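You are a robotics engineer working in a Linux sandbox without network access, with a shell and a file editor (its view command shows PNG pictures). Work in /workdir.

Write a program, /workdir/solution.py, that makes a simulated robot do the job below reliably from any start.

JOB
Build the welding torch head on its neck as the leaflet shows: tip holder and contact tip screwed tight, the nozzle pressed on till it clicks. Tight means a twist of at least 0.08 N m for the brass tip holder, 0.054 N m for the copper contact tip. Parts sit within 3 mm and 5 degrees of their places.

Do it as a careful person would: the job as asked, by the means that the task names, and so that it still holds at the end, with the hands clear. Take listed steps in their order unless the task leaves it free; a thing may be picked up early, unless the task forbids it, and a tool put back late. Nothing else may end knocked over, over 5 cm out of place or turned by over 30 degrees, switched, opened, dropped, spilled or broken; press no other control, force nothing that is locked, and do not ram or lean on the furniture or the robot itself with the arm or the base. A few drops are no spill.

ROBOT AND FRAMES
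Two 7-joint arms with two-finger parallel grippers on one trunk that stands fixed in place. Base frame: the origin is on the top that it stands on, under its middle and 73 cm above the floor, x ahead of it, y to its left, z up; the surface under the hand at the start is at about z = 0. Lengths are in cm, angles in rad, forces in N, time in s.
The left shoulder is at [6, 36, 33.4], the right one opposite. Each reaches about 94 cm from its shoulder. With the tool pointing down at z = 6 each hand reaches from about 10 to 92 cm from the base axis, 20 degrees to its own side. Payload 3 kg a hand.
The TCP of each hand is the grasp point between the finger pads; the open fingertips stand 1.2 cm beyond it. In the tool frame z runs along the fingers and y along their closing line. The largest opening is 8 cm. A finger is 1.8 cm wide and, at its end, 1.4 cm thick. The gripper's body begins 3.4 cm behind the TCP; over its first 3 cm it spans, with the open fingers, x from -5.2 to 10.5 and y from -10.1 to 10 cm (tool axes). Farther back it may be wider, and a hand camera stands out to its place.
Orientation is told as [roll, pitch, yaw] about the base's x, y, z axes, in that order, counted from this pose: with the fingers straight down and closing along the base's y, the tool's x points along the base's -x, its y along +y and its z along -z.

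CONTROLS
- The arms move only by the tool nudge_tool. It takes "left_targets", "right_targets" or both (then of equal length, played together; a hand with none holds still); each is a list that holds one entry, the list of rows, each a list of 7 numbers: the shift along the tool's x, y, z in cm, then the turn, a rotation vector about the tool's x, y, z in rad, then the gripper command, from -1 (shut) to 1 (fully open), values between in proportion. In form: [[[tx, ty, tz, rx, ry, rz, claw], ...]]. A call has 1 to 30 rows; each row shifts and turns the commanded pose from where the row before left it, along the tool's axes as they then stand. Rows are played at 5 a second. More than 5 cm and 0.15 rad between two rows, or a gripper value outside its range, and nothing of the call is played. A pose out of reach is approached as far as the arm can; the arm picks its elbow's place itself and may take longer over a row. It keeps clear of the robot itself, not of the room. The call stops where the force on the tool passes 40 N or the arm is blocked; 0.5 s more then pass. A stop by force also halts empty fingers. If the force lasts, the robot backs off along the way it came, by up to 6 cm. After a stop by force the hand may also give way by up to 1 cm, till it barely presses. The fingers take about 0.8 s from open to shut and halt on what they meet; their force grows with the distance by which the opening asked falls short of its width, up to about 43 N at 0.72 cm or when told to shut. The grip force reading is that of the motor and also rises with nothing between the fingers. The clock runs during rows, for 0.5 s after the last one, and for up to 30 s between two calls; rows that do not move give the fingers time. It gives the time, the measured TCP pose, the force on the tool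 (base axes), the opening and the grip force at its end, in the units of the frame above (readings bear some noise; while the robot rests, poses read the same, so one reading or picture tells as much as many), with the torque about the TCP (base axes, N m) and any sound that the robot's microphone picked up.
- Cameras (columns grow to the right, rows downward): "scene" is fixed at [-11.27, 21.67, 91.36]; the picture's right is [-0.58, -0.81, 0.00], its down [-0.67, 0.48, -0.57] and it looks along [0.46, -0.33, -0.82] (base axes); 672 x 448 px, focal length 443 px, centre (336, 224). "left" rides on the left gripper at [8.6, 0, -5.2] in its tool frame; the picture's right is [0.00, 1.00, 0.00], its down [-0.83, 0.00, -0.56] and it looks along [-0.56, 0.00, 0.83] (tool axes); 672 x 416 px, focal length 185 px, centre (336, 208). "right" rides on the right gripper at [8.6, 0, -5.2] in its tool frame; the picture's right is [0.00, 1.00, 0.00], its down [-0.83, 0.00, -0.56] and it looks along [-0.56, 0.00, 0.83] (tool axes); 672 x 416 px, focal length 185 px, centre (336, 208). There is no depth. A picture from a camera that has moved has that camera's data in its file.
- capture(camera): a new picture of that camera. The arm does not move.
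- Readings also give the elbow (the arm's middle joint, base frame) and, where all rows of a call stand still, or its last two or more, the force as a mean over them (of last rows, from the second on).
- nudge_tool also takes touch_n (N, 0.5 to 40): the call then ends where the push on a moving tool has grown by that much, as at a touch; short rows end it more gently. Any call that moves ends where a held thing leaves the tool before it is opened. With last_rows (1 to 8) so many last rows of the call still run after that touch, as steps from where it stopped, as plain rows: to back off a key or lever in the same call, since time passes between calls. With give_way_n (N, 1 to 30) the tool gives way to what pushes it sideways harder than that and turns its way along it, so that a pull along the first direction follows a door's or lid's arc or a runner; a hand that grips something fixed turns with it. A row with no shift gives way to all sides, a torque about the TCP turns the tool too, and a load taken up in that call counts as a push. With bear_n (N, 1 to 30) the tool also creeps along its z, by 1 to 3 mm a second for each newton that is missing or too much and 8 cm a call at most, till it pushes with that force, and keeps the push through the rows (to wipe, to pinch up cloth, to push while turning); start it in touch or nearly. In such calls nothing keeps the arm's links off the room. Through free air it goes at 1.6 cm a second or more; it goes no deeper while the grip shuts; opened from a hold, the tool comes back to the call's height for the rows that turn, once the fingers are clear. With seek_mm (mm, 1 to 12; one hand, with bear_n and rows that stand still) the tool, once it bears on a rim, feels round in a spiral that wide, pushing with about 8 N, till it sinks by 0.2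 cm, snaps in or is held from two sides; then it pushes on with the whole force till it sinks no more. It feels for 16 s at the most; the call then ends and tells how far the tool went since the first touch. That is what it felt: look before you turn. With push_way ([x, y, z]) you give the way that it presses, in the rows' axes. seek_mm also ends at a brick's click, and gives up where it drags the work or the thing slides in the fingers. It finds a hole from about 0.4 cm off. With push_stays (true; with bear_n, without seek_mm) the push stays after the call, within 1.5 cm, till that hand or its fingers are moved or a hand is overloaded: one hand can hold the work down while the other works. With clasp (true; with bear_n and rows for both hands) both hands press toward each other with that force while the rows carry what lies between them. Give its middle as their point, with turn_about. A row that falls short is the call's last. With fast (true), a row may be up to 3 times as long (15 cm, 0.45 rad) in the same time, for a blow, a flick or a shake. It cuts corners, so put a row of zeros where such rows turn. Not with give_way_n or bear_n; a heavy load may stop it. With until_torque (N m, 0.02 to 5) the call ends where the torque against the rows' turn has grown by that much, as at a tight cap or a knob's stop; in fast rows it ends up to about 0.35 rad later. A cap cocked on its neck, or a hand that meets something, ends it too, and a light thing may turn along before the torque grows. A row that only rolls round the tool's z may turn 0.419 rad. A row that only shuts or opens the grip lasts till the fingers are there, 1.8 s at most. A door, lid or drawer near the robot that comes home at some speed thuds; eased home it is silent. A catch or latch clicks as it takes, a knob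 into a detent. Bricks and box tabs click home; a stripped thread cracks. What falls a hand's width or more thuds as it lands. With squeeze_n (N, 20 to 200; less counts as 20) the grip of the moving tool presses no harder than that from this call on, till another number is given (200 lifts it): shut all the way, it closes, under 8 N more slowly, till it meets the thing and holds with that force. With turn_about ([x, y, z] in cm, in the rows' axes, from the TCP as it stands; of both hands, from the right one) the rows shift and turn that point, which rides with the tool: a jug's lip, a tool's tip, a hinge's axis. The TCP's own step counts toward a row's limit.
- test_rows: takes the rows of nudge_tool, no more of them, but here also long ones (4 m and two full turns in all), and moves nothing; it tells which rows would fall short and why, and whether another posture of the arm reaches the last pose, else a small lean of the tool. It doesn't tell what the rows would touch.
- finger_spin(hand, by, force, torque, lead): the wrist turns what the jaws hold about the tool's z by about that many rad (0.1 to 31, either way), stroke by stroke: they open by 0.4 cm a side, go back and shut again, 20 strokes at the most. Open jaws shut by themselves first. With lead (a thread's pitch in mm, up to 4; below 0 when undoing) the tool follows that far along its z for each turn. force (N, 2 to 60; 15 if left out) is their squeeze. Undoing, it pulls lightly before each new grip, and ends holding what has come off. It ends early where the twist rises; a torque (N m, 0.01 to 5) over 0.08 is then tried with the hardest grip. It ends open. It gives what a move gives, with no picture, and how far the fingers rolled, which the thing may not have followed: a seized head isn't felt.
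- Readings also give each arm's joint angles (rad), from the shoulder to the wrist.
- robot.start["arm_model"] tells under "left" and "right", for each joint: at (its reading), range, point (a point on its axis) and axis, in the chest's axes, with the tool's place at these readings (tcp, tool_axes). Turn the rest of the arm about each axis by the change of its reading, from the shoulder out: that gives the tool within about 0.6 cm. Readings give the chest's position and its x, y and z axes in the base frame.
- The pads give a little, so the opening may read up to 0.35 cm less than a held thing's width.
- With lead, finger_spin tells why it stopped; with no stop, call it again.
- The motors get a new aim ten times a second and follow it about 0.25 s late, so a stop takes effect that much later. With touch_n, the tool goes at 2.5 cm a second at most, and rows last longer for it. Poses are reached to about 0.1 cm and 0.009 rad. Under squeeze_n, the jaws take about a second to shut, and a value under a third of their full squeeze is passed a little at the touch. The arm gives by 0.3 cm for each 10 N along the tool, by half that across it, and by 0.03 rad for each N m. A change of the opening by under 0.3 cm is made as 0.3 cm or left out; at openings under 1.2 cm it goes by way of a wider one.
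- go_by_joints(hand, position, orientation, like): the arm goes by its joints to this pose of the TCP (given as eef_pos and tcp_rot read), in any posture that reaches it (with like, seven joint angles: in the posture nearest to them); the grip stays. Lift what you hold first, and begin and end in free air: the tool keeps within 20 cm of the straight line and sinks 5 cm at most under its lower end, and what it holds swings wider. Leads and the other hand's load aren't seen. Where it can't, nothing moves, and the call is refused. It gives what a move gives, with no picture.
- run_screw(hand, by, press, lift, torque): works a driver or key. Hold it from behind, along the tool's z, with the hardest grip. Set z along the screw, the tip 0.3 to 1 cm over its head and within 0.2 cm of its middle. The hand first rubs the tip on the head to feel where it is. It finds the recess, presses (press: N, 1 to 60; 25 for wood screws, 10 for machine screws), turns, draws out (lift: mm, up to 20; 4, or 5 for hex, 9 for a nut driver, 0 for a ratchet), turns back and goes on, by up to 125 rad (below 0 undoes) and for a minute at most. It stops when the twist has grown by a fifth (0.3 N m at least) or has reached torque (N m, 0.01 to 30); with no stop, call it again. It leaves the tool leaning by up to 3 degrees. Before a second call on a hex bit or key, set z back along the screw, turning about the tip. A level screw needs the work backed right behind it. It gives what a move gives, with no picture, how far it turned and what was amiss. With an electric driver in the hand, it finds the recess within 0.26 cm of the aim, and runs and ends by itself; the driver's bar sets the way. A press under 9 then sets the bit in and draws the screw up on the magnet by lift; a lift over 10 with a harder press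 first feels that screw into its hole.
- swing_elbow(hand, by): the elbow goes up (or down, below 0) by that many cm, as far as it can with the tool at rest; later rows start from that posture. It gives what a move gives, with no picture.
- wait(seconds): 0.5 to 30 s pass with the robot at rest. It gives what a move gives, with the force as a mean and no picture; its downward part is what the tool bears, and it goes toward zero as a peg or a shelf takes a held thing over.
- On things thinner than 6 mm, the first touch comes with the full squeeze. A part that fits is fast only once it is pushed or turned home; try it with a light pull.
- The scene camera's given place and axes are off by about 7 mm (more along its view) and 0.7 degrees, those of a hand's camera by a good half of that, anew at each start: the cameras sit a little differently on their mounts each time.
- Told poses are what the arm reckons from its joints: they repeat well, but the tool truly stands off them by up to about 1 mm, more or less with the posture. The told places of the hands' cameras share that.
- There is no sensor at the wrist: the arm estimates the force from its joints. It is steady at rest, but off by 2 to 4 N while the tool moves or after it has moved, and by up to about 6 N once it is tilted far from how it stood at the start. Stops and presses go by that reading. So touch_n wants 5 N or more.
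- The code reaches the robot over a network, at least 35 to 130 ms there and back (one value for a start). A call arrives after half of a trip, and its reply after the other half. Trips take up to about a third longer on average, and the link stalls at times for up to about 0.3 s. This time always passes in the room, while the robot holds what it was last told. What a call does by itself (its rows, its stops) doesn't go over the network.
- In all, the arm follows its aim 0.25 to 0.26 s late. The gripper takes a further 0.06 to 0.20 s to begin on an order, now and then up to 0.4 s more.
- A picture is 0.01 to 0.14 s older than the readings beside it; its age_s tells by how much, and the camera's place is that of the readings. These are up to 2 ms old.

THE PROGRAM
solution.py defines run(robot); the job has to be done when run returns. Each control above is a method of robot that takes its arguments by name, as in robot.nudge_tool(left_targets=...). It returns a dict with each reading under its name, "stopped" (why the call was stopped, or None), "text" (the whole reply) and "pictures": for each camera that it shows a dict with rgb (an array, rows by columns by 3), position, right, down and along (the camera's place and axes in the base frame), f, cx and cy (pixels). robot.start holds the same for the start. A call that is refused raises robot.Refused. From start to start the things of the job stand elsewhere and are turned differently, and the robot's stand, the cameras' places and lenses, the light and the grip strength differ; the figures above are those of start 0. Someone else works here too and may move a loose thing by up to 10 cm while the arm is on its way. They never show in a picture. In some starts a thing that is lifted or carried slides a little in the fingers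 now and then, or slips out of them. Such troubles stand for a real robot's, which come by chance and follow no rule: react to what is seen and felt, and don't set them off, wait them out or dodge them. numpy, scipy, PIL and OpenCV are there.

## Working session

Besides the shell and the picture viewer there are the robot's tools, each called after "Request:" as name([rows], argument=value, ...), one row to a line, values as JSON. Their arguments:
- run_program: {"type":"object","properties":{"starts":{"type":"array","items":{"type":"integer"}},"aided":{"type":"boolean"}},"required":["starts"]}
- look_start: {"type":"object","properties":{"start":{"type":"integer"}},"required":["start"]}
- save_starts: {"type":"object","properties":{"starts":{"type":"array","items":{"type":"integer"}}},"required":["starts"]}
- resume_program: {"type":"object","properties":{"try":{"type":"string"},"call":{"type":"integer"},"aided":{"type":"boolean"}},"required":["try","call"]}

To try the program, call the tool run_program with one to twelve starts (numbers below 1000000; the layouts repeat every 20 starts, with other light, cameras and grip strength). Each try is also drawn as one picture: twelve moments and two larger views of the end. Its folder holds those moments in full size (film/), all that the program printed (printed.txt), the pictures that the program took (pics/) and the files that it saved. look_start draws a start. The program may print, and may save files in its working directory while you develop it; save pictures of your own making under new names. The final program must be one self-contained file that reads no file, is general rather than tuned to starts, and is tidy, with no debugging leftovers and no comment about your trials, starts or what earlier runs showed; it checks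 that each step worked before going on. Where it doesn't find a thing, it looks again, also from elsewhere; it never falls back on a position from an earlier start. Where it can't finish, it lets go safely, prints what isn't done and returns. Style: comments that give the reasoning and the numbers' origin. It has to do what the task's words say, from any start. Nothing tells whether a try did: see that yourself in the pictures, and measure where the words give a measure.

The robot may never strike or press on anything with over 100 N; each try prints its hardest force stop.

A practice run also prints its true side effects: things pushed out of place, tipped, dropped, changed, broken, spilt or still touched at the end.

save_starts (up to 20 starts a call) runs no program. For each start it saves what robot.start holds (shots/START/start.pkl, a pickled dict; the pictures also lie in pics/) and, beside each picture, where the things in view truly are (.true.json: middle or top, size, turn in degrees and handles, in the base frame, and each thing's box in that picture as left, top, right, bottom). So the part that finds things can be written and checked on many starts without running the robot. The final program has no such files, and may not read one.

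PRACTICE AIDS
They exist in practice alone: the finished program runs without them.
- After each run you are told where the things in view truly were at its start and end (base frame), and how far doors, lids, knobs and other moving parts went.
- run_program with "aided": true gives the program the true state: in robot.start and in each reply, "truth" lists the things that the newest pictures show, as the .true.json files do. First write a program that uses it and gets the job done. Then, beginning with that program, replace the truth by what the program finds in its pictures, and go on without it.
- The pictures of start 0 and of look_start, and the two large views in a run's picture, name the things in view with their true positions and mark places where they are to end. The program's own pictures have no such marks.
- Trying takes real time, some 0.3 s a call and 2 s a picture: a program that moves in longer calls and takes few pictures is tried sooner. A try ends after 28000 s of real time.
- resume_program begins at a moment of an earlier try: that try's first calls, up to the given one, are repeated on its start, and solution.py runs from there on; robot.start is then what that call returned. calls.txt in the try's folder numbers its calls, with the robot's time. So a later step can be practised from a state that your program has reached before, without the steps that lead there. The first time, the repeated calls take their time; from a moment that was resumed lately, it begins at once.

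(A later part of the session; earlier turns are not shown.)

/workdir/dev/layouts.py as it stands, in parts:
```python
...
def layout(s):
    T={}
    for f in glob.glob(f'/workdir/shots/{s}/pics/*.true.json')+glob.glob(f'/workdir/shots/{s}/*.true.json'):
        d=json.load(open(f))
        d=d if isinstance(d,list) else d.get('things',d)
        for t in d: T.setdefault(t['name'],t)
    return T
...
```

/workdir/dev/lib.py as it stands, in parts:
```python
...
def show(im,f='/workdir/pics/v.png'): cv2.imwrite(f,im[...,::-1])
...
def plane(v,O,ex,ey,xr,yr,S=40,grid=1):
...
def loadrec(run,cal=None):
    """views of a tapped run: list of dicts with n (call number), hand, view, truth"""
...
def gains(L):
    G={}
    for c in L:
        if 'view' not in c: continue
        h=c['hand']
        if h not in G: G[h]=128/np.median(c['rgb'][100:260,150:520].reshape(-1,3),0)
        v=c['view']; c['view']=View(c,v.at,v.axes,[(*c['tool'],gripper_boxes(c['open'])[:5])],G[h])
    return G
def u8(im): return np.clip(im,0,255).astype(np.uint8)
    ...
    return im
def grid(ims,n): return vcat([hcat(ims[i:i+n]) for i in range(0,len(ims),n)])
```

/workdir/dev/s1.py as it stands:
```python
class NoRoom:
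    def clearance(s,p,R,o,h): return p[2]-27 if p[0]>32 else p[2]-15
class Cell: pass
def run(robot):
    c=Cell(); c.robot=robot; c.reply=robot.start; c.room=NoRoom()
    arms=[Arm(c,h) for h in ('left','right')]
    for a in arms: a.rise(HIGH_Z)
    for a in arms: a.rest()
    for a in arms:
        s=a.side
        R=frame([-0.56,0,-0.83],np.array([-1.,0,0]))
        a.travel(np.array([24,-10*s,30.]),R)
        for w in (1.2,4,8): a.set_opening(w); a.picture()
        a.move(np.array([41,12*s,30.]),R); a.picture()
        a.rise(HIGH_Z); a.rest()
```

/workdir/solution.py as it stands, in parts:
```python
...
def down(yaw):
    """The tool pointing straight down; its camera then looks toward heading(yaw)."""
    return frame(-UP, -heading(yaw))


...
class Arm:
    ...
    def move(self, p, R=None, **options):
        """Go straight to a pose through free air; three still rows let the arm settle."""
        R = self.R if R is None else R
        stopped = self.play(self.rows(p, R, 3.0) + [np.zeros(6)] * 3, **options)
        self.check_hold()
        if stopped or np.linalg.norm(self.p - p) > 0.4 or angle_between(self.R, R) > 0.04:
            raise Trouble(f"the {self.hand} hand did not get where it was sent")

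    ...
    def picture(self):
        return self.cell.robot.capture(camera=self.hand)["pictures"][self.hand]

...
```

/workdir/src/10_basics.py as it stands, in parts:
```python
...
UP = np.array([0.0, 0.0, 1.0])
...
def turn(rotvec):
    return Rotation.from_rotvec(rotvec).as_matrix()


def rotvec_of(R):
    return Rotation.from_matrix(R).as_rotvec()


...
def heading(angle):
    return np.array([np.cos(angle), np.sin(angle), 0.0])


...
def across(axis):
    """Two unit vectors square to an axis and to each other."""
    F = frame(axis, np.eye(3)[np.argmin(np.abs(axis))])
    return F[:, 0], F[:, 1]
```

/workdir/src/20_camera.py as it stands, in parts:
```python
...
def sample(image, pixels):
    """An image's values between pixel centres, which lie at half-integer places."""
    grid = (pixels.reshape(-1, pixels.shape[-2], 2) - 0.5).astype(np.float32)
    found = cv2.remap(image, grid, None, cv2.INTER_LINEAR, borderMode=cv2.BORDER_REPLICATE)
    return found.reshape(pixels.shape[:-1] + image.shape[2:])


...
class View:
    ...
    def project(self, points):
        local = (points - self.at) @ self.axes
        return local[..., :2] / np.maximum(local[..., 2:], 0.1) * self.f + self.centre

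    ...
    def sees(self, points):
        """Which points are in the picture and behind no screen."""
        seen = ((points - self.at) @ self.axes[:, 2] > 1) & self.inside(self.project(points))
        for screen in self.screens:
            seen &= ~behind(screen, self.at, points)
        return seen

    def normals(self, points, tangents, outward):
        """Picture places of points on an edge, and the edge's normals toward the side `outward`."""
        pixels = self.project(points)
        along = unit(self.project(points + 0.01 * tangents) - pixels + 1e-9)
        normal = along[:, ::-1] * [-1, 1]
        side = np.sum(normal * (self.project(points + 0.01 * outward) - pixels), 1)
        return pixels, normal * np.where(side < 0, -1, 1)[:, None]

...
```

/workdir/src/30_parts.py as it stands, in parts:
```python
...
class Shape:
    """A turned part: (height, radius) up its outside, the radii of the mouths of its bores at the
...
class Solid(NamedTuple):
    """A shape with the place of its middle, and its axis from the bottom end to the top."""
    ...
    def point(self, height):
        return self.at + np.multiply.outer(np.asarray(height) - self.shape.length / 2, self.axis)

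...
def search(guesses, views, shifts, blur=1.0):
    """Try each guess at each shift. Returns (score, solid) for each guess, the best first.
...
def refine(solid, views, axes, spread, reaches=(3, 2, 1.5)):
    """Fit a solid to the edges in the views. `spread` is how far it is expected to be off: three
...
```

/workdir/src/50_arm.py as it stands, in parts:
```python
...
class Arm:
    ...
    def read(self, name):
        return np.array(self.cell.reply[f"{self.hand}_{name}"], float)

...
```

View /workdir/pics/v.png

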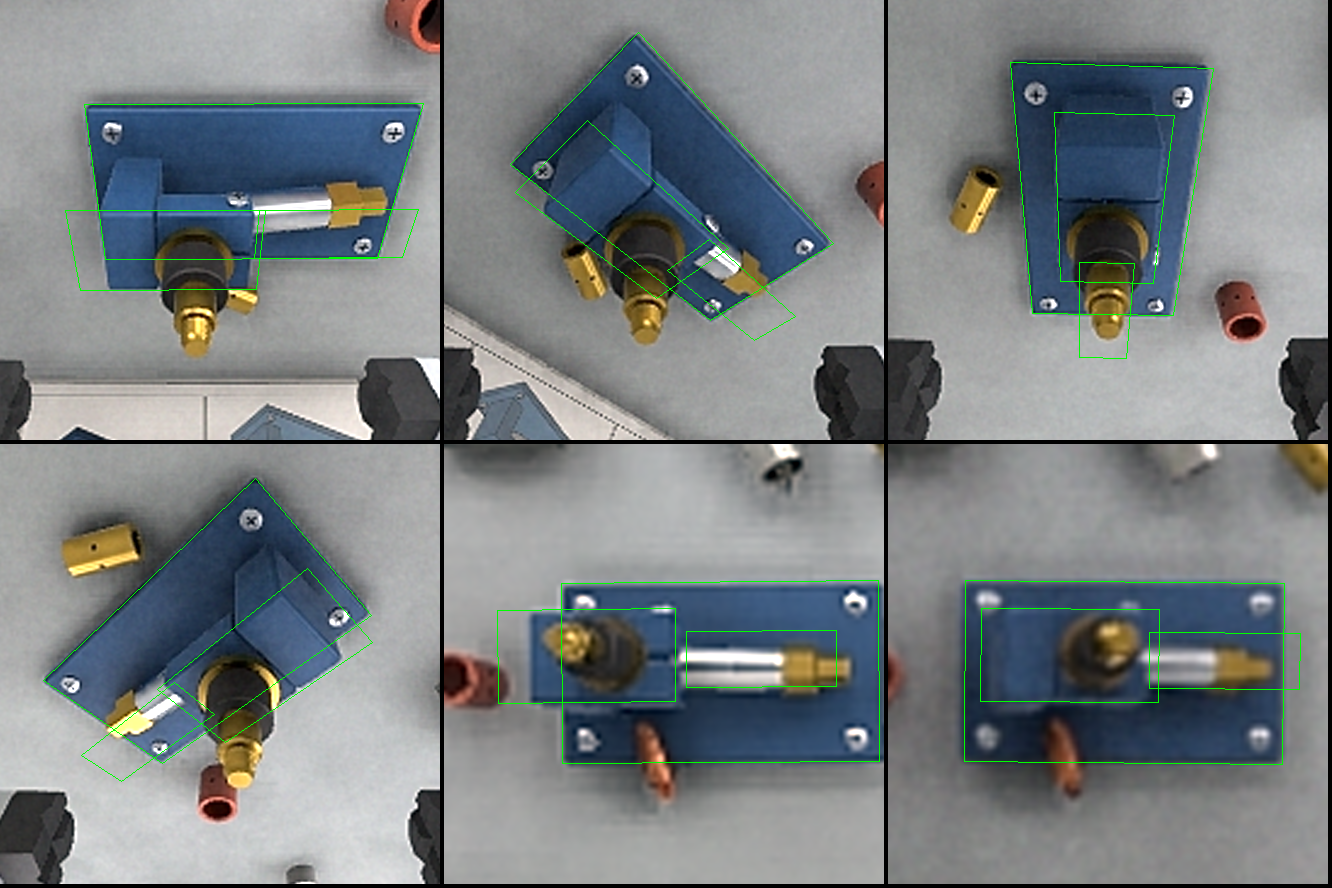

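```bash
cd /workdir; cat > src/45_room.py <<'E'


# ---------------------------------------------------------------- the bench and what stands on it

CELL = 0.2  # cm to a cell of the maps
BENCH = np.stack(np.meshgrid(np.arange(-4, 66, CELL), np.arange(-50, 50, CELL), [0.0], indexing="ij"), -1)[:, :, 0]
# The neck's stand as boxes round the neck's foot, y toward the gas pipe: plate, post, clamp, pipe.
STAND = np.array([((-3.5, -3.9, 0), (3.5, 8.4, 0.7)), ((-2, -3.1, 0), (2, -1.2, 3.2)),
                  ((-1.65, -3.05, 0), (1.65, 1.9, 5.05)), ((-0.8, 1.9, 0), (0.8, 8.2, 3.4))])
SLEEVE = Shape("neck's sleeve", "grey", [(0, 1.24), (0.45, 1.24), (0.45, 0.98), (1.95, 0.98)], (0, 0), 5.05)
# The leaflet stands like an easel, 42 cm wide and 26.5 cm high; its face leans back by this much.
LEAN = 0.36


def top_view(view, z):
    """A picture redrawn on the level plane at height z, and where that plane is in sight."""
    points = BENCH + z * UP
    return sample(view.rgb, view.project(points)), view.sees(points)


def agreed(maps):
    """The mean of (values, in sight) maps over the views; nil where fewer than two see a place."""
    count = sum(seen.astype(int) for _, seen in maps)
    return (sum(values * seen for values, seen in maps) / np.maximum(count, 1) * (count >= 2)).astype(np.float32)


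def peaks(values, blur, count):
    """The bench places of a map's highest peaks, after a blur of so many cm."""
    values = cv2.GaussianBlur(values, (0, 0), blur / CELL)
    tops = (values == ndimage.maximum_filter(values, int(4 * blur / CELL))) & (values > 0.15 * values.max())
    return BENCH[tops][np.argsort(-values[tops])[:count]]


def grid(*spans):
    """All combinations of the values along each axis."""
    return np.stack(np.meshgrid(*spans, indexing="ij"), -1).reshape(-1, len(spans))


def box_surface(low, high, spacing):
    """Points on the faces of a box."""
    points = grid(*[np.linspace(a, b, int((b - a) / spacing) + 2) for a, b in zip(low, high)])
    return points[np.any(np.isclose(points, low) | np.isclose(points, high), 1)]


def balls(points, radius):
    return np.column_stack([points, np.broadcast_to(radius, len(points))])


def balls_of(solid, margin=0.1):
    """A solid as rings of small balls."""
    shape = solid.shape
    s, angle = grid(np.linspace(0.01, shape.length - 0.01, int(shape.length / 0.4) + 2), np.arange(12) * np.pi / 6).T
    u, v = across(solid.axis)
    out = np.outer(np.cos(angle), u) + np.outer(np.sin(angle), v)
    return balls(solid.point(s) + np.interp(s - shape.length / 2, shape.s, shape.r)[:, None] * out, margin)


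def find_stand(views):
    """The neck and the axes of its stand, or None. The blue plate is found as a rectangle; the
    neck stands near one of its two ends."""
    def blueness(rgb):
        return np.clip((rgb[..., 2] - rgb[..., 0]) / (rgb.sum(2) + 30) / 0.12, 0, 1)

    blue = agreed([(blueness(rgb), seen) for rgb, seen in (top_view(view, 0.7) for view in views)])
    low, high = STAND[0]
    cells, matches = grid(*[np.arange(-45, 46) * CELL] * 2, [0.0]), []
    for yaw in np.radians(np.arange(0, 180, 2)):
        outside = np.max((np.abs(cells @ turn(yaw * UP)) - (high - low) / 2)[:, :2], 1).reshape(91, 91)
        # Blue just inside the plate's edge and none just outside: the middle is partly covered.
        match = cv2.filter2D(blue, -1, np.float32(-np.sign(outside) * (np.abs(outside) < 1.5)))
        matches.append((match.max(), yaw, BENCH.reshape(-1, 3)[match.argmax()]))
    _, yaw, middle = max(matches, key=lambda match: match[0])
    found = []
    for axes in (turn(yaw * UP), turn((yaw + np.pi) * UP)):
        guess = Solid(NECK, middle - axes @ [0, (low[1] + high[1]) / 2, 0] + 8.0 * UP, UP)
        found.append((*search([guess], views, grid(*[np.arange(-0.8, 0.81, 0.1)] * 2, [0.0]))[0], axes))
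    score, neck, axes = max(found, key=lambda entry: entry[0])
    return (neck, axes) if score > 0.4 else None


def find_leaflet(views, neck):
    """A point on the foot of the leaflet's face, and axes with x level into it, or None.

    Only on the true face does its print look alike from all places."""
    details = []
    for view in views:
        grey = view.rgb.mean(2)
        detail = cv2.GaussianBlur(grey, (0, 0), 1.5) - cv2.GaussianBlur(grey, (0, 0), 5)
        details.append(np.tanh(detail / 10) * view.unscreened())
    face = grid([0.0], np.arange(-8, 13, 0.5), np.arange(0.5, 9, 0.5))
    face[:, 0] = LEAN * face[:, 2]
    feet = np.r_[neck.at[:2], 0] + np.outer(np.arange(6, 32, 0.2), heading(0))
    matches = []
    for yaw in np.radians(np.arange(-20, 20.1, 1)):
        points = feet[:, None] + face @ turn(yaw * UP).T
        seen = np.array([sample(detail, view.project(points)) for view, detail in zip(views, details)])
        energy = np.sum(seen ** 2, (0, 2))
        likeness = (np.sum(seen.sum(0) ** 2, 1) - energy) / (energy + 0.1 * len(face))
        matches.append((likeness.max(), feet[likeness.argmax()], turn(yaw * UP)))
    likeness, foot, axes = max(matches, key=lambda match: match[0])
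    return (foot, axes) if likeness > 0.5 else None


def resting_poses(shape, place):
    """The ways a part can rest on the bench at a place: on either end, or on its side."""
    steps = 36 if shape.length > 5 else 24
    axes = [UP, -UP] + [heading(2 * np.pi * i / steps) for i in range(steps)]
    if shape.reversible:
        axes = axes[:1] + axes[2:2 + steps // 2]
    return [Solid(shape, place + UP * (shape.length / 2 if axis[2] else shape.radius), axis) for axis in axes]


def likely_places(shape, views):
    """Places on the bench with a part's colour or, for a grey part, that differ from the bench."""
    maps = []
    for view in views:
        rgb, seen = top_view(view, shape.radius * 1.3)
        hue, saturation, grey = cv2.cvtColor(rgb, cv2.COLOR_RGB2HSV).transpose(2, 0, 1)
        if shape.hue is None:
            bench = cv2.medianBlur(np.clip(grey, 0, 255).astype(np.uint8), 41) + 1.0
            maps.append((np.clip(np.abs(grey / bench - 1) / 0.3, 0, 1) * (saturation < 0.25), seen))
        else:
            alike = np.exp(-(((hue - shape.hue + 180) % 360 - 180) / 14) ** 2)
            maps.append((alike * np.clip((saturation - 0.2) / 0.25, 0, 1), seen))
    values = agreed(maps)
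    blur = (shape.radius + shape.length / 2) / 3
    # Less the surroundings' share, so that large things of the same colour don't count.
    return peaks(values - 1.5 * cv2.GaussianBlur(values, (0, 0), 3 * blur / CELL), blur, 8)


def find_part(shape, views):
    """Where a part may lie on the bench, as (score, solid), the likeliest first."""
    found = []
    for place in likely_places(shape, views):
        seeing = [view for view in views if view.sees(place + UP)]
        span = np.linspace(-1, 1, 15) * (0.3 * shape.length + 0.3)
        ranked = search(resting_poses(shape, place), seeing, grid(span, span, [0.0, 0.6]), blur=1.5)
        span = np.linspace(-0.3, 0.3, 7)
        fitted = [refine(solid, seeing, np.eye(3), [0.3, 0.3, 0.2, 0.1, 0.1, 0.15])[0] for _, solid in ranked[:3]]
        score, solid = search(fitted, seeing, np.zeros((1, 3)))[0]
        found.append((score, solid))
    return sorted(found, key=lambda pair: -pair[0])
E
python - <<'E'
s=open('/workdir/src/20_camera.py').read()
s=s.replace('''    def normals(self, points''','''    def unscreened(self):
        """The picture's pixels that show no screen."""
        pixels = np.stack(np.meshgrid(*[np.arange(n) + 0.5 for n in self.rgb.shape[1::-1]]), -1)
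        rays = np.dstack([(pixels - self.centre) / self.f, np.ones(pixels.shape[:2])]) @ self.axes.T
        return cv2.erode(np.float32(self.sees(self.at + 100 * rays)), np.ones((9, 9)))

    def normals(self, points''')
open('/workdir/src/20_camera.py','w').write(s)
E
cat > dev/t4.py <<'E'
exec(open('/workdir/dev/lib.py').read())
import time
sys.path.insert(0,'dev'); from layouts import layout
for s in (43,45,49,50,52,55,59):
    L,E=loadrec(f'023_start{s}'); gains(L); V=[L[i]['view'] for i in (2,3,6,7)]
    T=layout(s%20); t=time.time()
    neck,A=find_stand(V); t1=time.time(); foot,B=find_leaflet(V,neck); t2=time.time()
    lf=T['torch head leaflet']; a=np.radians(lf['yaw']+90); f0=np.array(lf['centre'])-9.65*heading(a)
    print(s,neck.at,np.degrees(rotvec_of(A)[2]).round(),'leaf',foot,np.degrees(rotvec_of(B)[2]).round(),'true yaw',lf['yaw']+90,'err %.2f'%((foot-f0)@heading(a)),'%.1f %.1f'%(t1-t,t2-t1))
E
python dev/t4.py
```

```text
Traceback (most recent call last):
  File "/workdir/dev/t4.py", line 7, in <module>
    neck,A=find_stand(V); t1=time.time(); foot,B=find_leaflet(V,neck); t2=time.time()
           ~~~~~~~~~~^^^
  File "/workdir/src/45_room.py", line 66, in find_stand
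    cells, matches = grid(*[np.arange(-45, 46) * CELL] * 2, [0.0]), []
                     ~~~~^^^^^^^^^^^^^^^^^^^^^^^^^^^^^^^^^^^^^^^^^
TypeError: grid() takes 2 positional arguments but 3 were given
```

```bash
cd /workdir; sed -i 's/^def grid(ims,n)/def tiles(ims,n)/' dev/lib.py; python dev/t4.py
```

```text
43 [36.679  7.051  8.   ] 2.0 leaf [50.679  7.051  0.   ] 7.0 true yaw 6.0 err 0.27 2.1 2.0
45 [37.079 12.051  8.   ] 2.0 leaf [44.079 12.051  0.   ] -2.0 true yaw -2.0 err 0.64 2.1 2.0
49 [32.079 -7.949  8.   ] 2.0 leaf [45.079 -7.949  0.   ] -2.0 true yaw -3.0 err 0.55 2.1 2.1
50 [36.779 12.051  8.   ] 2.0 leaf [47.979 12.051  0.   ] -10.0 true yaw -9.0 err 0.32 2.4 2.7
52 [31.979 -2.949  8.   ] 2.0 leaf [43.179 -2.949  0.   ] -5.0 true yaw -6.0 err 0.52 4.4 2.0
55 [36.979 -7.949  8.   ] 2.0 leaf [42.979 -7.949  0.   ] 20.0 true yaw 1.0 err -8.94 4.0 2.7
59 [37.079 11.951  8.   ] 2.0 leaf [49.079 11.951  0.   ] -6.0 true yaw -5.0 err 0.51 3.2 2.3
```

```bash
cd /workdir; python - <<'E'
s=open('/workdir/src/45_room.py').read()
s=s.replace("np.float32(-np.sign(outside) * (np.abs(outside) < 1.5)))","np.float32(-outside * np.exp(-(outside / 0.8) ** 2)))")
s=s.replace('''    return (neck, axes) if score > 0.4 else None''','''    return (refine(neck, views, np.eye(3), [0.2, 0.2] + [1e-3] * 4)[0], axes) if score > 0.4 else None''')
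s=s.replace("    likeness, foot, axes = max(matches","    print([(round(float(m[0]),2),round(float(m[1][0]),1)) for m in matches[::3]],max(m[0] for m in matches))\n    likeness, foot, axes = max(matches")
open('/workdir/src/45_room.py','w').write(s)
s=open('dev/t4.py').read()
s=s.replace("t1=time.time(); foot","[v.screens.append((np.r_[neck.at[:2],0],A,STAND+[[-.5],[.5]])) for v in V]; t1=time.time(); foot")
open('dev/t4.py','w').write(s)
E
python dev/t4.py
```

```text
[(0.4, 45.5), (0.37, 53.1), (0.41, 50.7), (0.46, 50.5), (0.48, 50.3), (0.56, 49.9), (0.64, 49.7), (0.67, 49.7), (0.73, 50.5), (0.75, 50.7), (0.7, 51.1), (0.57, 51.9), (0.49, 52.1), (0.47, 42.9)] 0.7533077
43 [36.879  6.932  8.   ] 0.0 leaf [50.679  6.932  0.   ] 7.0 true yaw 6.0 err 0.26 3.1 3.9
[(0.97, 44.7), (1.02, 44.7), (1.08, 43.7), (1.26, 43.9), (1.42, 44.1), (1.55, 44.1), (1.63, 44.1), (1.56, 44.1), (1.4, 44.3), (1.22, 44.3), (1.05, 43.9), (0.93, 43.7), (0.89, 43.1), (0.88, 43.1)] 1.626557
45 [37.116 12.044  8.   ] 0.0 leaf [44.116 12.044  0.   ] -2.0 true yaw -2.0 err 0.68 2.4 2.8
[(1.03, 44.1), (1.11, 44.3), (1.26, 43.7), (1.36, 44.1), (1.46, 44.5), (1.55, 44.7), (1.64, 45.1), (1.58, 45.1), (1.47, 45.1), (1.32, 45.3), (1.16, 45.7), (1.05, 46.1), (0.97, 46.7), (0.97, 47.5)] 1.6357946
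49 [32.063 -7.996  8.   ] 0.0 leaf [45.063 -7.996  0.   ] -2.0 true yaw -3.0 err 0.54 2.0 2.6
[(1.0, 47.3), (1.06, 47.7), (1.13, 47.9), (1.19, 47.9), (1.18, 48.1), (1.15, 48.5), (1.07, 48.9), (0.95, 48.9), (0.88, 49.3), (0.83, 49.9), (0.76, 50.3), (0.7, 50.9), (0.66, 51.5), (0.61, 51.9)] 1.1954033
50 [36.878 12.081  8.   ] 0.0 leaf [47.878 12.081  0.   ] -10.0 true yaw -9.0 err 0.21 2.4 2.9
[(1.44, 42.8), (1.56, 43.0), (1.69, 43.0), (1.84, 42.8), (1.99, 43.0), (2.04, 43.2), (1.92, 43.2), (1.74, 43.2), (1.51, 43.0), (1.33, 42.6), (1.26, 42.4), (1.23, 42.2), (1.19, 42.2), (1.12, 42.2)] 2.036641
52 [31.993 -2.962  8.   ] 0.0 leaf [43.193 -2.962  0.   ] -5.0 true yaw -6.0 err 0.54 2.4 4.1
[(0.39, 47.9), (0.38, 48.1), (0.35, 48.1), (0.34, 46.5), (0.38, 46.3), (0.42, 45.7), (0.46, 45.7), (0.49, 45.5), (0.5, 45.1), (0.52, 45.9), (0.51, 45.1), (0.52, 45.1), (0.55, 44.9), (0.61, 43.9)] 0.6295577
55 [36.866 -7.924  8.   ] 2.0 leaf [43.866 -7.924  0.   ] 20.0 true yaw 1.0 err -8.05 2.6 2.8
[(0.61, 46.7), (0.59, 47.3), (0.6, 47.7), (0.61, 48.1), (0.62, 49.3), (0.68, 49.3), (0.67, 49.5), (0.67, 48.3), (0.66, 48.7), (0.65, 48.5), (0.62, 48.5), (0.6, 47.9), (0.58, 47.7), (0.59, 47.1)] 0.68546486
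59 [37.118 11.872  8.   ] 0.0 leaf [49.318 11.872  0.   ] -4.0 true yaw -5.0 err 0.76 2.5 3.0
```

```bash
cd /workdir; python - <<'E'
s=open('/workdir/src/45_room.py').read()
a=s.index('    details = []'); b=s.index('def resting_poses')
s=s[:a]+'''    greys = [(cv2.GaussianBlur(view.rgb.mean(2), (0, 0), 1.5), view.unscreened()) for view in views]
    rows, columns = np.arange(0.5, 12, 0.5), np.arange(-8, 13, 0.3)
    face = grid([0.0], rows, columns).reshape(len(rows), -1, 3) @ [[0, 0, 0], [LEAN, 0, 1], [0, 1, 0]]
    feet = np.r_[neck.at[:2], 0] + np.outer(np.arange(5, 32, 0.2), heading(0))
    matches = []
    for yaw in np.radians(np.arange(-20, 20.1, 2)):
        points, strokes = feet[:, None, None] + face @ turn(yaw * UP).T, []
        for view, (grey, free) in zip(views, greys):
            pixels = view.project(points)
            # Only strokes that run up the face: level ones look alike from places side by side.
            strokes.append(np.tanh(np.gradient(sample(grey, pixels), axis=2) / 10) * sample(free, pixels))
        energy = np.sum(np.square(strokes), (0, 2, 3))
        likeness = (np.sum(np.sum(strokes, 0) ** 2, (1, 2)) - energy) / (energy + 100)
        matches.append((likeness.max(), feet[likeness.argmax()], turn(yaw * UP)))
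    print([(round(float(m[0]),2),round(float(m[1][0]),1)) for m in matches[::2]],max(m[0] for m in matches))
    likeness, foot, axes = max(matches, key=lambda match: match[0])
    return (foot, axes) if likeness > 0.3 else None


'''+s[b:]
open('/workdir/src/45_room.py','w').write(s)
E
python dev/t4.py
```

```text
[(0.38, 44.5), (0.39, 44.9), (0.33, 45.1), (0.25, 49.5), (0.27, 48.3), (0.3, 49.5), (0.39, 50.5), (0.49, 50.9), (0.46, 51.3), (0.39, 42.7), (0.4, 42.5)] 0.49256077
43 [36.879  6.932  8.   ] 0.0 leaf [51.079  6.932  0.   ] 10.0 true yaw 6.0 err 0.66 2.7 4.6
[(0.75, 44.3), (0.77, 44.3), (0.75, 44.3), (0.82, 44.1), (0.92, 44.3), (0.99, 44.5), (0.92, 44.9), (0.79, 45.1), (0.62, 45.5), (0.53, 43.9), (0.54, 43.5)] 0.9944538
45 [37.116 12.044  8.   ] 0.0 leaf [44.516 12.044  0.   ] 0.0 true yaw -2.0 err 1.08 2.6 5.0
[(0.58, 47.3), (0.59, 46.7), (0.61, 46.3), (0.74, 45.5), (0.96, 45.1), (0.99, 45.5), (0.92, 45.3), (0.84, 45.5), (0.71, 45.3), (0.57, 47.9), (0.64, 48.1)] 1.0174505
49 [32.063 -7.996  8.   ] 0.0 leaf [45.263 -7.996  0.   ] -2.0 true yaw -3.0 err 0.74 2.5 3.6
[(0.52, 47.1), (0.62, 47.9), (0.75, 48.3), (0.83, 48.5), (0.8, 48.9), (0.72, 49.5), (0.65, 50.1), (0.59, 50.9), (0.54, 51.5), (0.51, 52.1), (0.52, 52.5)] 0.8335285
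50 [36.878 12.081  8.   ] 0.0 leaf [48.478 12.081  0.   ] -8.0 true yaw -9.0 err 0.81 2.7 3.3
[(0.87, 43.4), (1.03, 43.4), (1.21, 43.2), (1.48, 43.0), (1.52, 43.2), (1.32, 43.2), (1.11, 43.6), (0.94, 44.2), (0.82, 44.2), (0.77, 44.2), (0.74, 44.0)] 1.5429541
52 [31.993 -2.962  8.   ] 0.0 leaf [43.193 -2.962  0.   ] -6.0 true yaw -6.0 err 0.54 2.0 5.0
[(0.32, 50.1), (0.3, 47.1), (0.33, 46.5), (0.36, 46.1), (0.39, 45.9), (0.43, 45.7), (0.44, 45.5), (0.46, 45.3), (0.47, 44.7), (0.46, 44.5), (0.45, 44.7)] 0.46593374
55 [36.866 -7.924  8.   ] 2.0 leaf [44.666 -7.924  0.   ] 14.0 true yaw 1.0 err -7.25 3.3 4.1
[(0.29, 46.9), (0.27, 47.7), (0.32, 48.5), (0.41, 49.1), (0.44, 49.5), (0.38, 50.1), (0.32, 51.1), (0.28, 48.7), (0.26, 48.1), (0.32, 47.9), (0.32, 48.1)] 0.43907663
59 [37.118 11.872  8.   ] 0.0 leaf [49.318 11.872  0.   ] -6.0 true yaw -5.0 err 0.76 2.0 3.5
```

```bash
cd /workdir; cat > dev/t5.py <<'E'
exec(open('/workdir/dev/lib.py').read())
sys.path.insert(0,'dev'); from layouts import layout
ims=[]
for s in (55,43,45):
    L,E=loadrec(f'023_start{s}'); gains(L); V=[L[i]['view'] for i in (2,3,6,7)]
    lf=layout(s%20)['torch head leaflet']; a=np.radians(lf['yaw']+90); f0=np.array(lf['centre'])*[1,1,0]-9.15*heading(a)
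    for v in V[1:]:
        im=u8(plane(v,f0,-heading(a+np.pi/2),-(UP+.36*heading(a)),(-22,22),(-18,4),S=10,grid=0)); ims.append(im)
show(tiles(ims,3))
E
python dev/t5.py
```

```text
(no output)
```

View /workdir/pics/v.png

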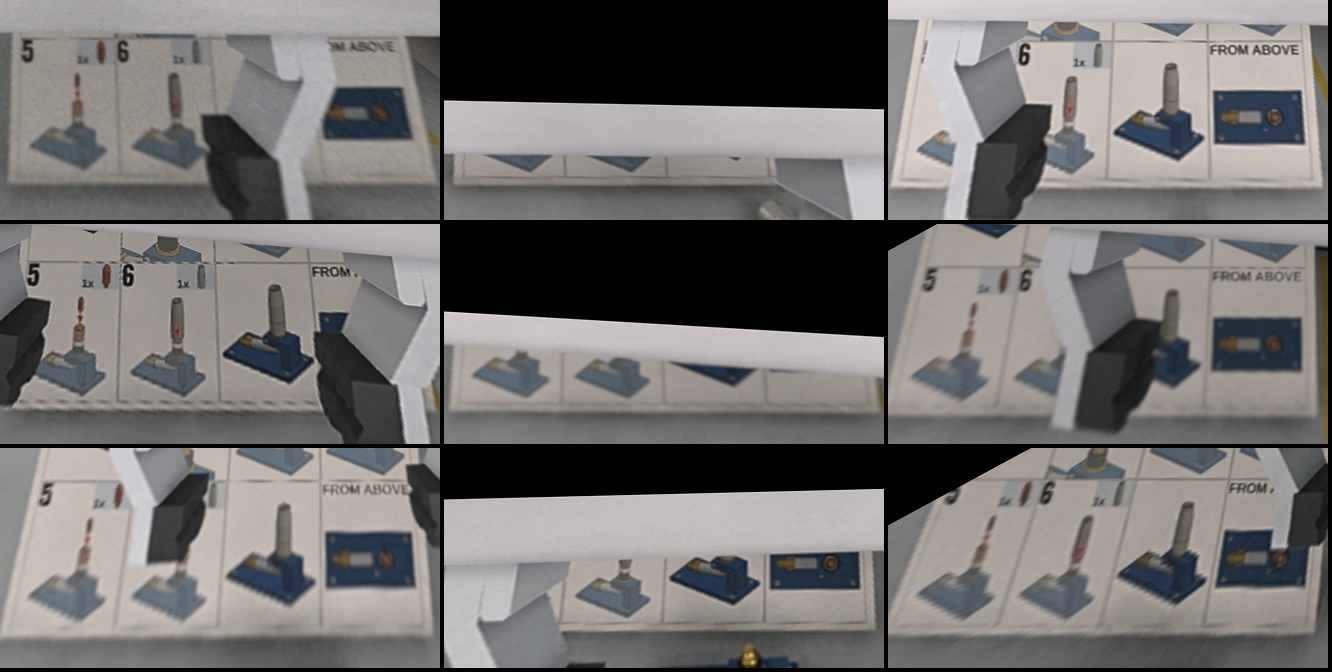

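```bash
cd /workdir; sed -i 's/^LEAN = 0.36/LEAN = 0.70/' src/45_room.py; python dev/t4.py; sed -i 's/UP+.36/UP+.70/; s/-9.15/-9.65/' dev/t5.py; python dev/t5.py
```

```text
[(0.35, 44.5), (0.32, 44.5), (0.3, 44.1), (0.3, 43.9), (0.29, 49.9), (0.31, 48.5), (0.39, 48.7), (0.42, 49.3), (0.36, 49.5), (0.29, 50.3), (0.33, 51.5)] 0.42448333
43 [36.879  6.932  8.   ] 0.0 leaf [49.079  6.932  0.   ] 6.0 true yaw 6.0 err -1.33 2.9 4.3
[(0.64, 43.1), (0.68, 42.3), (0.8, 42.1), (0.98, 42.1), (1.05, 42.3), (1.05, 42.9), (0.97, 42.9), (0.88, 43.1), (0.78, 43.1), (0.69, 43.1), (0.62, 42.9)] 1.0581563
45 [37.116 12.044  8.   ] 0.0 leaf [42.516 12.044  0.   ] -2.0 true yaw -2.0 err -0.92 2.4 4.8
[(0.56, 44.3), (0.68, 44.1), (0.82, 43.9), (0.97, 43.9), (1.02, 43.7), (0.95, 43.9), (0.83, 43.5), (0.73, 43.1), (0.64, 42.7), (0.58, 42.1), (0.6, 41.7)] 1.0186406
49 [32.063 -7.996  8.   ] 0.0 leaf [43.663 -7.996  0.   ] -4.0 true yaw -3.0 err -0.86 2.1 3.8
[(0.51, 45.1), (0.64, 45.9), (0.78, 46.5), (0.87, 46.9), (0.87, 47.3), (0.83, 47.9), (0.73, 48.3), (0.68, 48.7), (0.62, 49.1), (0.55, 49.5), (0.49, 50.3)] 0.88189477
50 [36.878 12.081  8.   ] 0.0 leaf [47.078 12.081  0.   ] -6.0 true yaw -9.0 err -0.58 2.2 3.7
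[(0.9, 42.2), (1.09, 41.4), (1.29, 41.6), (1.42, 41.6), (1.48, 41.8), (1.34, 41.8), (1.18, 42.2), (1.02, 41.6), (0.94, 41.8), (0.84, 42.2), (0.79, 41.8)] 1.4800775
52 [31.993 -2.962  8.   ] 0.0 leaf [41.793 -2.962  0.   ] -4.0 true yaw -6.0 err -0.86 2.1 3.3
[(0.4, 47.5), (0.38, 48.3), (0.29, 48.7), (0.31, 45.1), (0.33, 44.9), (0.35, 44.5), (0.37, 44.3), (0.37, 43.9), (0.38, 43.7), (0.4, 43.7), (0.39, 43.3)] 0.39793834
55 [36.866 -7.924  8.   ] 2.0 leaf [43.466 -7.924  0.   ] 18.0 true yaw 1.0 err -8.45 2.2 3.6
[(0.26, 44.5), (0.32, 45.5), (0.39, 46.1), (0.48, 46.9), (0.55, 47.5), (0.55, 47.9), (0.49, 48.3), (0.4, 48.9), (0.34, 49.3), (0.3, 50.3), (0.27, 50.7)] 0.5655949
59 [37.118 11.872  8.   ] 0.0 leaf [47.718 11.872  0.   ] -2.0 true yaw -5.0 err -0.83 2.1 3.2
```

View /workdir/pics/v.png

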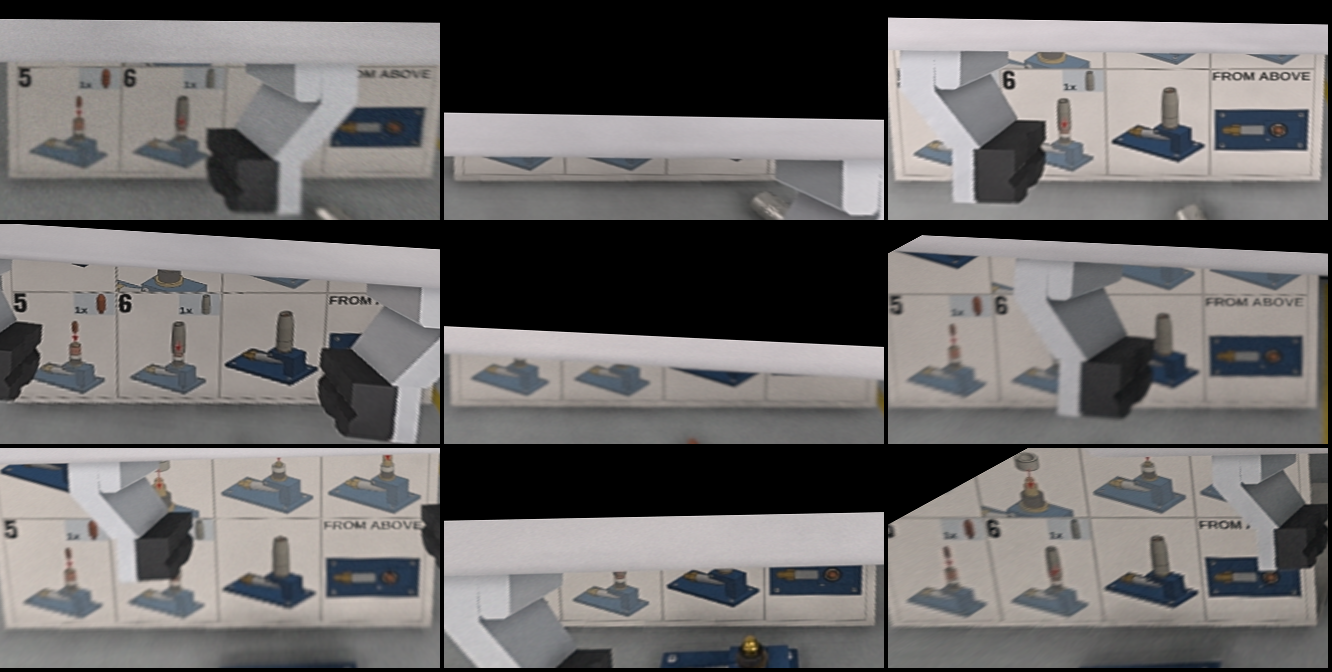

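```bash
cd /workdir; python - <<'E'
s=open('dev/s1.py').read()
s=s.replace("a.move(np.array([41,12*s,30.]),R); a.picture()","a.move(np.array([41,4*s,30.]),R); a.picture(); a.move(np.array([38,16*s,30.]),down(0)); a.picture()")
open('dev/s1.py','w').write(s)
E
cat src/[12345]0*.py dev/s1.py dev/tap.py > solution.py
```

```text
(no output)
```

Request:
run_program(starts=[75,62,60,64,66,68,72,77], aided=true)

```text
start 75: the program ran to its end; ended at 54 s after 32 calls; force stops 0; side effects: none; picture: runs/024_start75/film.png
truly, at the start (base frame, cm): insulator ring middle [23.2, 10.5, 0.6], turned -83.0 degrees; gas diffuser middle [41.9, 8.8, 1.1], turned 106.0 degrees; brass tip holder middle [25.4, -8.3, 0.7], turned 74.0 degrees; copper contact tip middle [20.4, -9.1, 0.5], turned -127.0 degrees; gas nozzle middle [45.2, -13.7, 1.2], turned -62.0 degrees; torch head leaflet middle [61.5, -3.9, 13.3], turned -89.0 degrees; striped capacitor middle [42.0, -36.5, 3.5], turned -90.0 degrees; striped capacitor middle [35.0, -36.5, 3.5], turned 0.0 degrees; board relay middle [42.5, -42.9, 2.1], turned 0.0 degrees; pink parts pad middle [35.0, -39.5, 0.6], turned -90.0 degrees; board relay middle [35.5, -42.9, 2.1], turned 0.0 degrees; striped capacitor middle [28.0, -36.5, 3.5], turned 180.0 degrees; contact tip rack middle [26.0, -14.5, 0.6], turned -90.0 degrees; ring choke middle [28.0, -42.9, 2.6], turned 0.0 degrees
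truly, at the end (base frame, cm): insulator ring middle [23.2, 10.5, 0.6], turned -83.0 degrees; gas diffuser middle [41.9, 8.8, 1.1], turned 106.0 degrees; brass tip holder middle [25.4, -8.3, 0.7], turned 74.0 degrees; copper contact tip middle [20.4, -9.1, 0.5], turned -127.0 degrees; gas nozzle middle [45.2, -13.7, 1.2], turned -62.0 degrees; power board leaflet middle [62.4, -60.0, 13.3], turned -90.0 degrees; board relay middle [42.5, -42.9, 2.1], turned 0.0 degrees; striped capacitor middle [42.0, -36.5, 3.5], turned -90.0 degrees; board relay middle [35.5, -42.9, 2.1], turned 0.0 degrees

start 62: the program ran to its end; ended at 53 s after 32 calls; force stops 0; side effects: none; picture: runs/024_start62/film.png
truly, at the start (base frame, cm): insulator ring middle [30.5, 1.2, 0.6], turned -146.0 degrees; gas diffuser middle [42.2, -4.6, 1.1], turned 66.0 degrees; brass tip holder middle [41.3, 8.7, 0.7], turned -170.0 degrees; copper contact tip middle [36.4, 4.9, 0.5], turned 145.0 degrees; gas nozzle middle [23.5, 2.0, 1.2], turned -180.0 degrees; striped capacitor middle [42.0, -36.5, 3.5], turned -90.0 degrees; striped capacitor middle [35.0, -36.5, 3.5], turned 0.0 degrees; torch head leaflet middle [60.4, 2.8, 13.3], turned -87.0 degrees; board relay middle [42.5, -42.9, 2.1], turned 0.0 degrees; striped capacitor middle [28.0, -36.5, 3.5], turned -180.0 degrees; pink parts pad middle [35.0, -39.5, 0.6], turned -90.0 degrees; contact tip rack middle [26.0, -14.5, 0.6], turned -90.0 degrees; board relay middle [35.5, -42.9, 2.1], turned 0.0 degrees; ring choke middle [28.0, -42.9, 2.6], turned 0.0 degrees
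truly, at the end (base frame, cm): insulator ring middle [30.5, 1.2, 0.6], turned -146.0 degrees; gas diffuser middle [42.2, -4.6, 1.1], turned 66.0 degrees; brass tip holder middle [41.3, 8.7, 0.7], turned -170.0 degrees; copper contact tip middle [36.4, 4.9, 0.5], turned 145.0 degrees; gas nozzle middle [23.5, 2.0, 1.2], turned -180.0 degrees; power board leaflet middle [62.4, -60.0, 13.3], turned -90.0 degrees; board relay middle [42.5, -42.9, 2.1], turned 0.0 degrees; striped capacitor middle [42.0, -36.5, 3.5], turned -90.0 degrees; board relay middle [35.5, -42.9, 2.1], turned 0.0 degrees

start 60: the program ran to its end; ended at 53 s after 31 calls; force stops 0; side effects: none; picture: runs/024_start60/film.png
truly, at the start (base frame, cm): insulator ring middle [27.8, 2.9, 0.6], turned -118.0 degrees; gas diffuser middle [12.9, -3.3, 1.1], turned -131.0 degrees; brass tip holder middle [34.9, -13.9, 0.7], turned 74.0 degrees; copper contact tip middle [39.4, -22.5, 0.5], turned 16.0 degrees; gas nozzle middle [28.4, -23.5, 1.2], turned 87.0 degrees; torch head leaflet middle [55.4, -0.9, 13.3], turned -89.0 degrees; power board leaflet middle [62.4, -60.0, 13.3], turned -90.0 degrees; striped capacitor middle [42.0, -36.5, 3.5], turned -90.0 degrees; board relay middle [42.5, -42.9, 2.1], turned 0.0 degrees; striped capacitor middle [35.0, -36.5, 3.5], turned 0.0 degrees; board relay middle [35.5, -42.9, 2.1], turned 0.0 degrees; pink parts pad middle [35.0, -39.5, 0.6], turned -90.0 degrees
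truly, at the end (base frame, cm): insulator ring middle [27.8, 2.9, 0.6], turned -118.0 degrees; gas diffuser middle [12.9, -3.3, 1.1], turned -131.0 degrees; brass tip holder middle [34.9, -13.9, 0.7], turned 74.0 degrees; copper contact tip middle [39.4, -22.5, 0.5], turned 16.0 degrees; gas nozzle middle [28.4, -23.5, 1.2], turned 87.0 degrees; power board leaflet middle [62.4, -60.0, 13.3], turned -90.0 degrees; board relay middle [42.5, -42.9, 2.1], turned 0.0 degrees; striped capacitor middle [42.0, -36.5, 3.5], turned -90.0 degrees; board relay middle [35.5, -42.9, 2.1], turned 0.0 degrees

start 64: the program crashed; ended at 8 s after 4 calls; force stops 1, the hardest at 40 N; side effects: none; picture: runs/024_start64/film.png
truly, at the start (base frame, cm): insulator ring middle [11.8, 14.5, 0.6], turned -139.0 degrees; gas diffuser middle [23.8, 23.0, 1.1], turned -76.0 degrees; brass tip holder middle [20.2, -21.3, 0.7], turned -152.0 degrees; copper contact tip middle [40.9, 5.7, 0.5], turned 39.0 degrees; gas nozzle middle [34.7, 15.1, 1.2], turned -48.0 degrees; torch head leaflet middle [56.0, 1.4, 13.3], turned -90.0 degrees
truly, at the end (base frame, cm): insulator ring middle [11.8, 14.5, 0.6], turned -139.0 degrees; gas diffuser middle [23.8, 23.0, 1.1], turned -76.0 degrees; brass tip holder middle [20.2, -21.3, 0.7], turned -152.0 degrees; copper contact tip middle [40.9, 5.7, 0.5], turned 39.0 degrees; gas nozzle middle [34.7, 15.1, 1.2], turned -48.0 degrees; torch head leaflet middle [56.0, 1.4, 13.3], turned -90.0 degrees; striped capacitor middle [37.0, -31.5, 3.5], turned -90.0 degrees
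Traceback (most recent call last):
  File "solution.py", line 644, in run
    try: _run(t)
         ~~~~^^^
  File "solution.py", line 610, in run
    for a in arms: a.rest()
                   ~~~~~~^^
  File "solution.py", line 576, in rest
    if not self.jump(p, R, [REST]):
           ~~~~~~~~~^^^^^^^^^^^^^^
  File "solution.py", line 548, in jump
    raise Trouble(f"the {self.hand} arm was stopped on its way")
<run_path>.Trouble: the right arm was stopped on its way

start 66: the program ran to its end; ended at 52 s after 31 calls; force stops 0; side effects: none; picture: runs/024_start66/film.png
truly, at the start (base frame, cm): insulator ring middle [18.1, -2.2, 0.6], turned 22.0 degrees; gas diffuser middle [27.9, -10.0, 1.1], turned 56.0 degrees; brass tip holder middle [24.9, 7.8, 0.7], turned -111.0 degrees; copper contact tip middle [24.3, 2.1, 0.5], turned -138.0 degrees; gas nozzle middle [14.2, 7.3, 1.2], turned -34.0 degrees; torch head leaflet middle [52.9, 5.3, 13.3], turned -86.0 degrees; power board leaflet middle [57.4, -55.0, 13.3], turned -90.0 degrees; striped capacitor middle [37.0, -31.5, 3.5], turned -90.0 degrees; board relay middle [37.5, -37.9, 2.1], turned 0.0 degrees; striped capacitor middle [30.0, -31.5, 3.5], turned 0.0 degrees
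truly, at the end (base frame, cm): insulator ring middle [18.1, -2.2, 0.6], turned 22.0 degrees; gas diffuser middle [27.9, -10.0, 1.1], turned 56.0 degrees; brass tip holder middle [24.9, 7.8, 0.7], turned -111.0 degrees; copper contact tip middle [24.3, 2.1, 0.5], turned -138.0 degrees; gas nozzle middle [14.2, 7.3, 1.2], turned -34.0 degrees; power board leaflet middle [57.4, -55.0, 13.3], turned -90.0 degrees

start 68: the program crashed; ended at 3 s after 2 calls; force stops 1, the hardest at 40 N; side effects: none; picture: runs/024_start68/film.png
truly, at the start (base frame, cm): insulator ring middle [36.9, -5.9, 0.6], turned -106.0 degrees; gas diffuser middle [29.0, -22.3, 1.1], turned 38.0 degrees; brass tip holder middle [33.2, -14.2, 0.7], turned 9.0 degrees; copper contact tip middle [20.8, -24.9, 0.5], turned 144.0 degrees; gas nozzle middle [13.2, 1.7, 1.2], turned 147.0 degrees; torch head leaflet middle [53.0, 1.6, 13.3], turned -93.0 degrees; striped capacitor middle [37.0, -36.5, 3.5], turned -90.0 degrees; board relay middle [37.5, -42.9, 2.1], turned 0.0 degrees; striped capacitor middle [30.0, -36.5, 3.5], turned 0.0 degrees; board relay middle [30.5, -42.9, 2.1], turned 0.0 degrees; striped capacitor middle [23.0, -36.5, 3.5], turned -180.0 degrees; pink parts pad middle [30.0, -39.5, 0.6], turned -90.0 degrees; ring choke middle [23.0, -42.9, 2.6], turned 0.0 degrees; power board leaflet middle [57.4, -60.0, 13.3], turned -90.0 degrees
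truly, at the end (base frame, cm): insulator ring middle [36.9, -5.9, 0.6], turned -106.0 degrees; gas diffuser middle [29.0, -22.3, 1.1], turned 38.0 degrees; brass tip holder middle [33.2, -14.2, 0.7], turned 9.0 degrees; copper contact tip middle [20.8, -24.9, 0.5], turned 144.0 degrees; gas nozzle middle [13.2, 1.7, 1.2], turned 147.0 degrees; torch head leaflet middle [53.0, 1.6, 13.3], turned -93.0 degrees; striped capacitor middle [37.0, -36.5, 3.5], turned -90.0 degrees; striped capacitor middle [30.0, -36.5, 3.5], turned 0.0 degrees; board relay middle [37.5, -42.9, 2.1], turned 0.0 degrees; board relay middle [30.5, -42.9, 2.1], turned 0.0 degrees; striped capacitor middle [23.0, -36.5, 3.5], turned -180.0 degrees; pink parts pad middle [30.0, -39.5, 0.6], turned -90.0 degrees; ring choke middle [23.0, -42.9, 2.6], turned 0.0 degrees; power board leaflet middle [57.4, -60.0, 13.3], turned -90.0 degrees
Traceback (most recent call last):
  File "solution.py", line 644, in run
    try: _run(t)
         ~~~~^^^
  File "solution.py", line 610, in run
    for a in arms: a.rest()
                   ~~~~~~^^
  File "solution.py", line 576, in rest
    if not self.jump(p, R, [REST]):
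           ~~~~~~~~~^^^^^^^^^^^^^^
  File "solution.py", line 548, in jump
    raise Trouble(f"the {self.hand} arm was stopped on its way")
<run_path>.Trouble: the left arm was stopped on its way

start 72: the program ran to its end; ended at 53 s after 32 calls; force stops 0; side effects: none; picture: runs/024_start72/film.png
truly, at the start (base frame, cm): insulator ring middle [37.2, 12.8, 0.6], turned 124.0 degrees; gas diffuser middle [32.3, -10.4, 1.1], turned -24.0 degrees; brass tip holder middle [23.7, 6.5, 0.7], turned 41.0 degrees; copper contact tip middle [35.4, -3.2, 1.2], turned 108.0 degrees; gas nozzle middle [20.9, 0.0, 1.2], turned 118.0 degrees; torch head leaflet middle [52.9, 2.2, 13.3], turned -96.0 degrees; striped capacitor middle [37.0, -31.5, 3.5], turned -90.0 degrees; board relay middle [37.5, -37.9, 2.1], turned 0.0 degrees; pink parts pad middle [30.0, -34.5, 0.6], turned -90.0 degrees; power board leaflet middle [57.4, -55.0, 13.3], turned -90.0 degrees; contact tip rack middle [21.0, -9.5, 0.6], turned -90.0 degrees
truly, at the end (base frame, cm): insulator ring middle [37.2, 12.8, 0.6], turned 124.0 degrees; gas diffuser middle [32.3, -10.4, 1.1], turned -24.0 degrees; brass tip holder middle [23.7, 6.5, 0.7], turned 41.0 degrees; copper contact tip middle [35.4, -3.2, 1.2], turned 108.0 degrees; gas nozzle middle [20.9, 0.0, 1.2], turned 118.0 degrees; power board leaflet middle [57.4, -55.0, 13.3], turned -90.0 degrees

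start 77: the program ran to its end; ended at 54 s after 31 calls; force stops 0; side effects: none; picture: runs/024_start77/film.png
truly, at the start (base frame, cm): insulator ring middle [22.0, 6.4, 0.6], turned 18.0 degrees; gas diffuser middle [43.9, -1.4, 1.1], turned 178.0 degrees; brass tip holder middle [27.8, 24.8, 0.7], turned 175.0 degrees; copper contact tip middle [27.5, 8.9, 0.5], turned 120.0 degrees; gas nozzle middle [16.0, -8.3, 1.2], turned 75.0 degrees; torch head leaflet middle [61.1, 3.4, 13.3], turned -87.0 degrees; striped capacitor middle [42.0, -21.5, 3.5], turned -90.0 degrees; board relay middle [42.5, -27.9, 2.1], turned 0.0 degrees; striped capacitor middle [35.0, -21.5, 3.5], turned 0.0 degrees; board relay middle [35.5, -27.9, 2.1], turned 0.0 degrees; power board leaflet middle [62.4, -45.0, 13.3], turned -90.0 degrees; pink parts pad middle [35.0, -24.5, 0.6], turned -90.0 degrees
truly, at the end (base frame, cm): insulator ring middle [22.0, 6.4, 0.6], turned 18.0 degrees; gas diffuser middle [43.9, -1.4, 1.1], turned 178.0 degrees; brass tip holder middle [27.8, 24.8, 0.7], turned 175.0 degrees; copper contact tip middle [27.5, 8.9, 0.5], turned 120.0 degrees; gas nozzle middle [16.0, -8.3, 1.2], turned 75.0 degrees; power board leaflet middle [62.4, -45.0, 13.3], turned -90.0 degrees; grey parts pad middle [35.0, -65.5, 1.1], turned -90.0 degrees
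```

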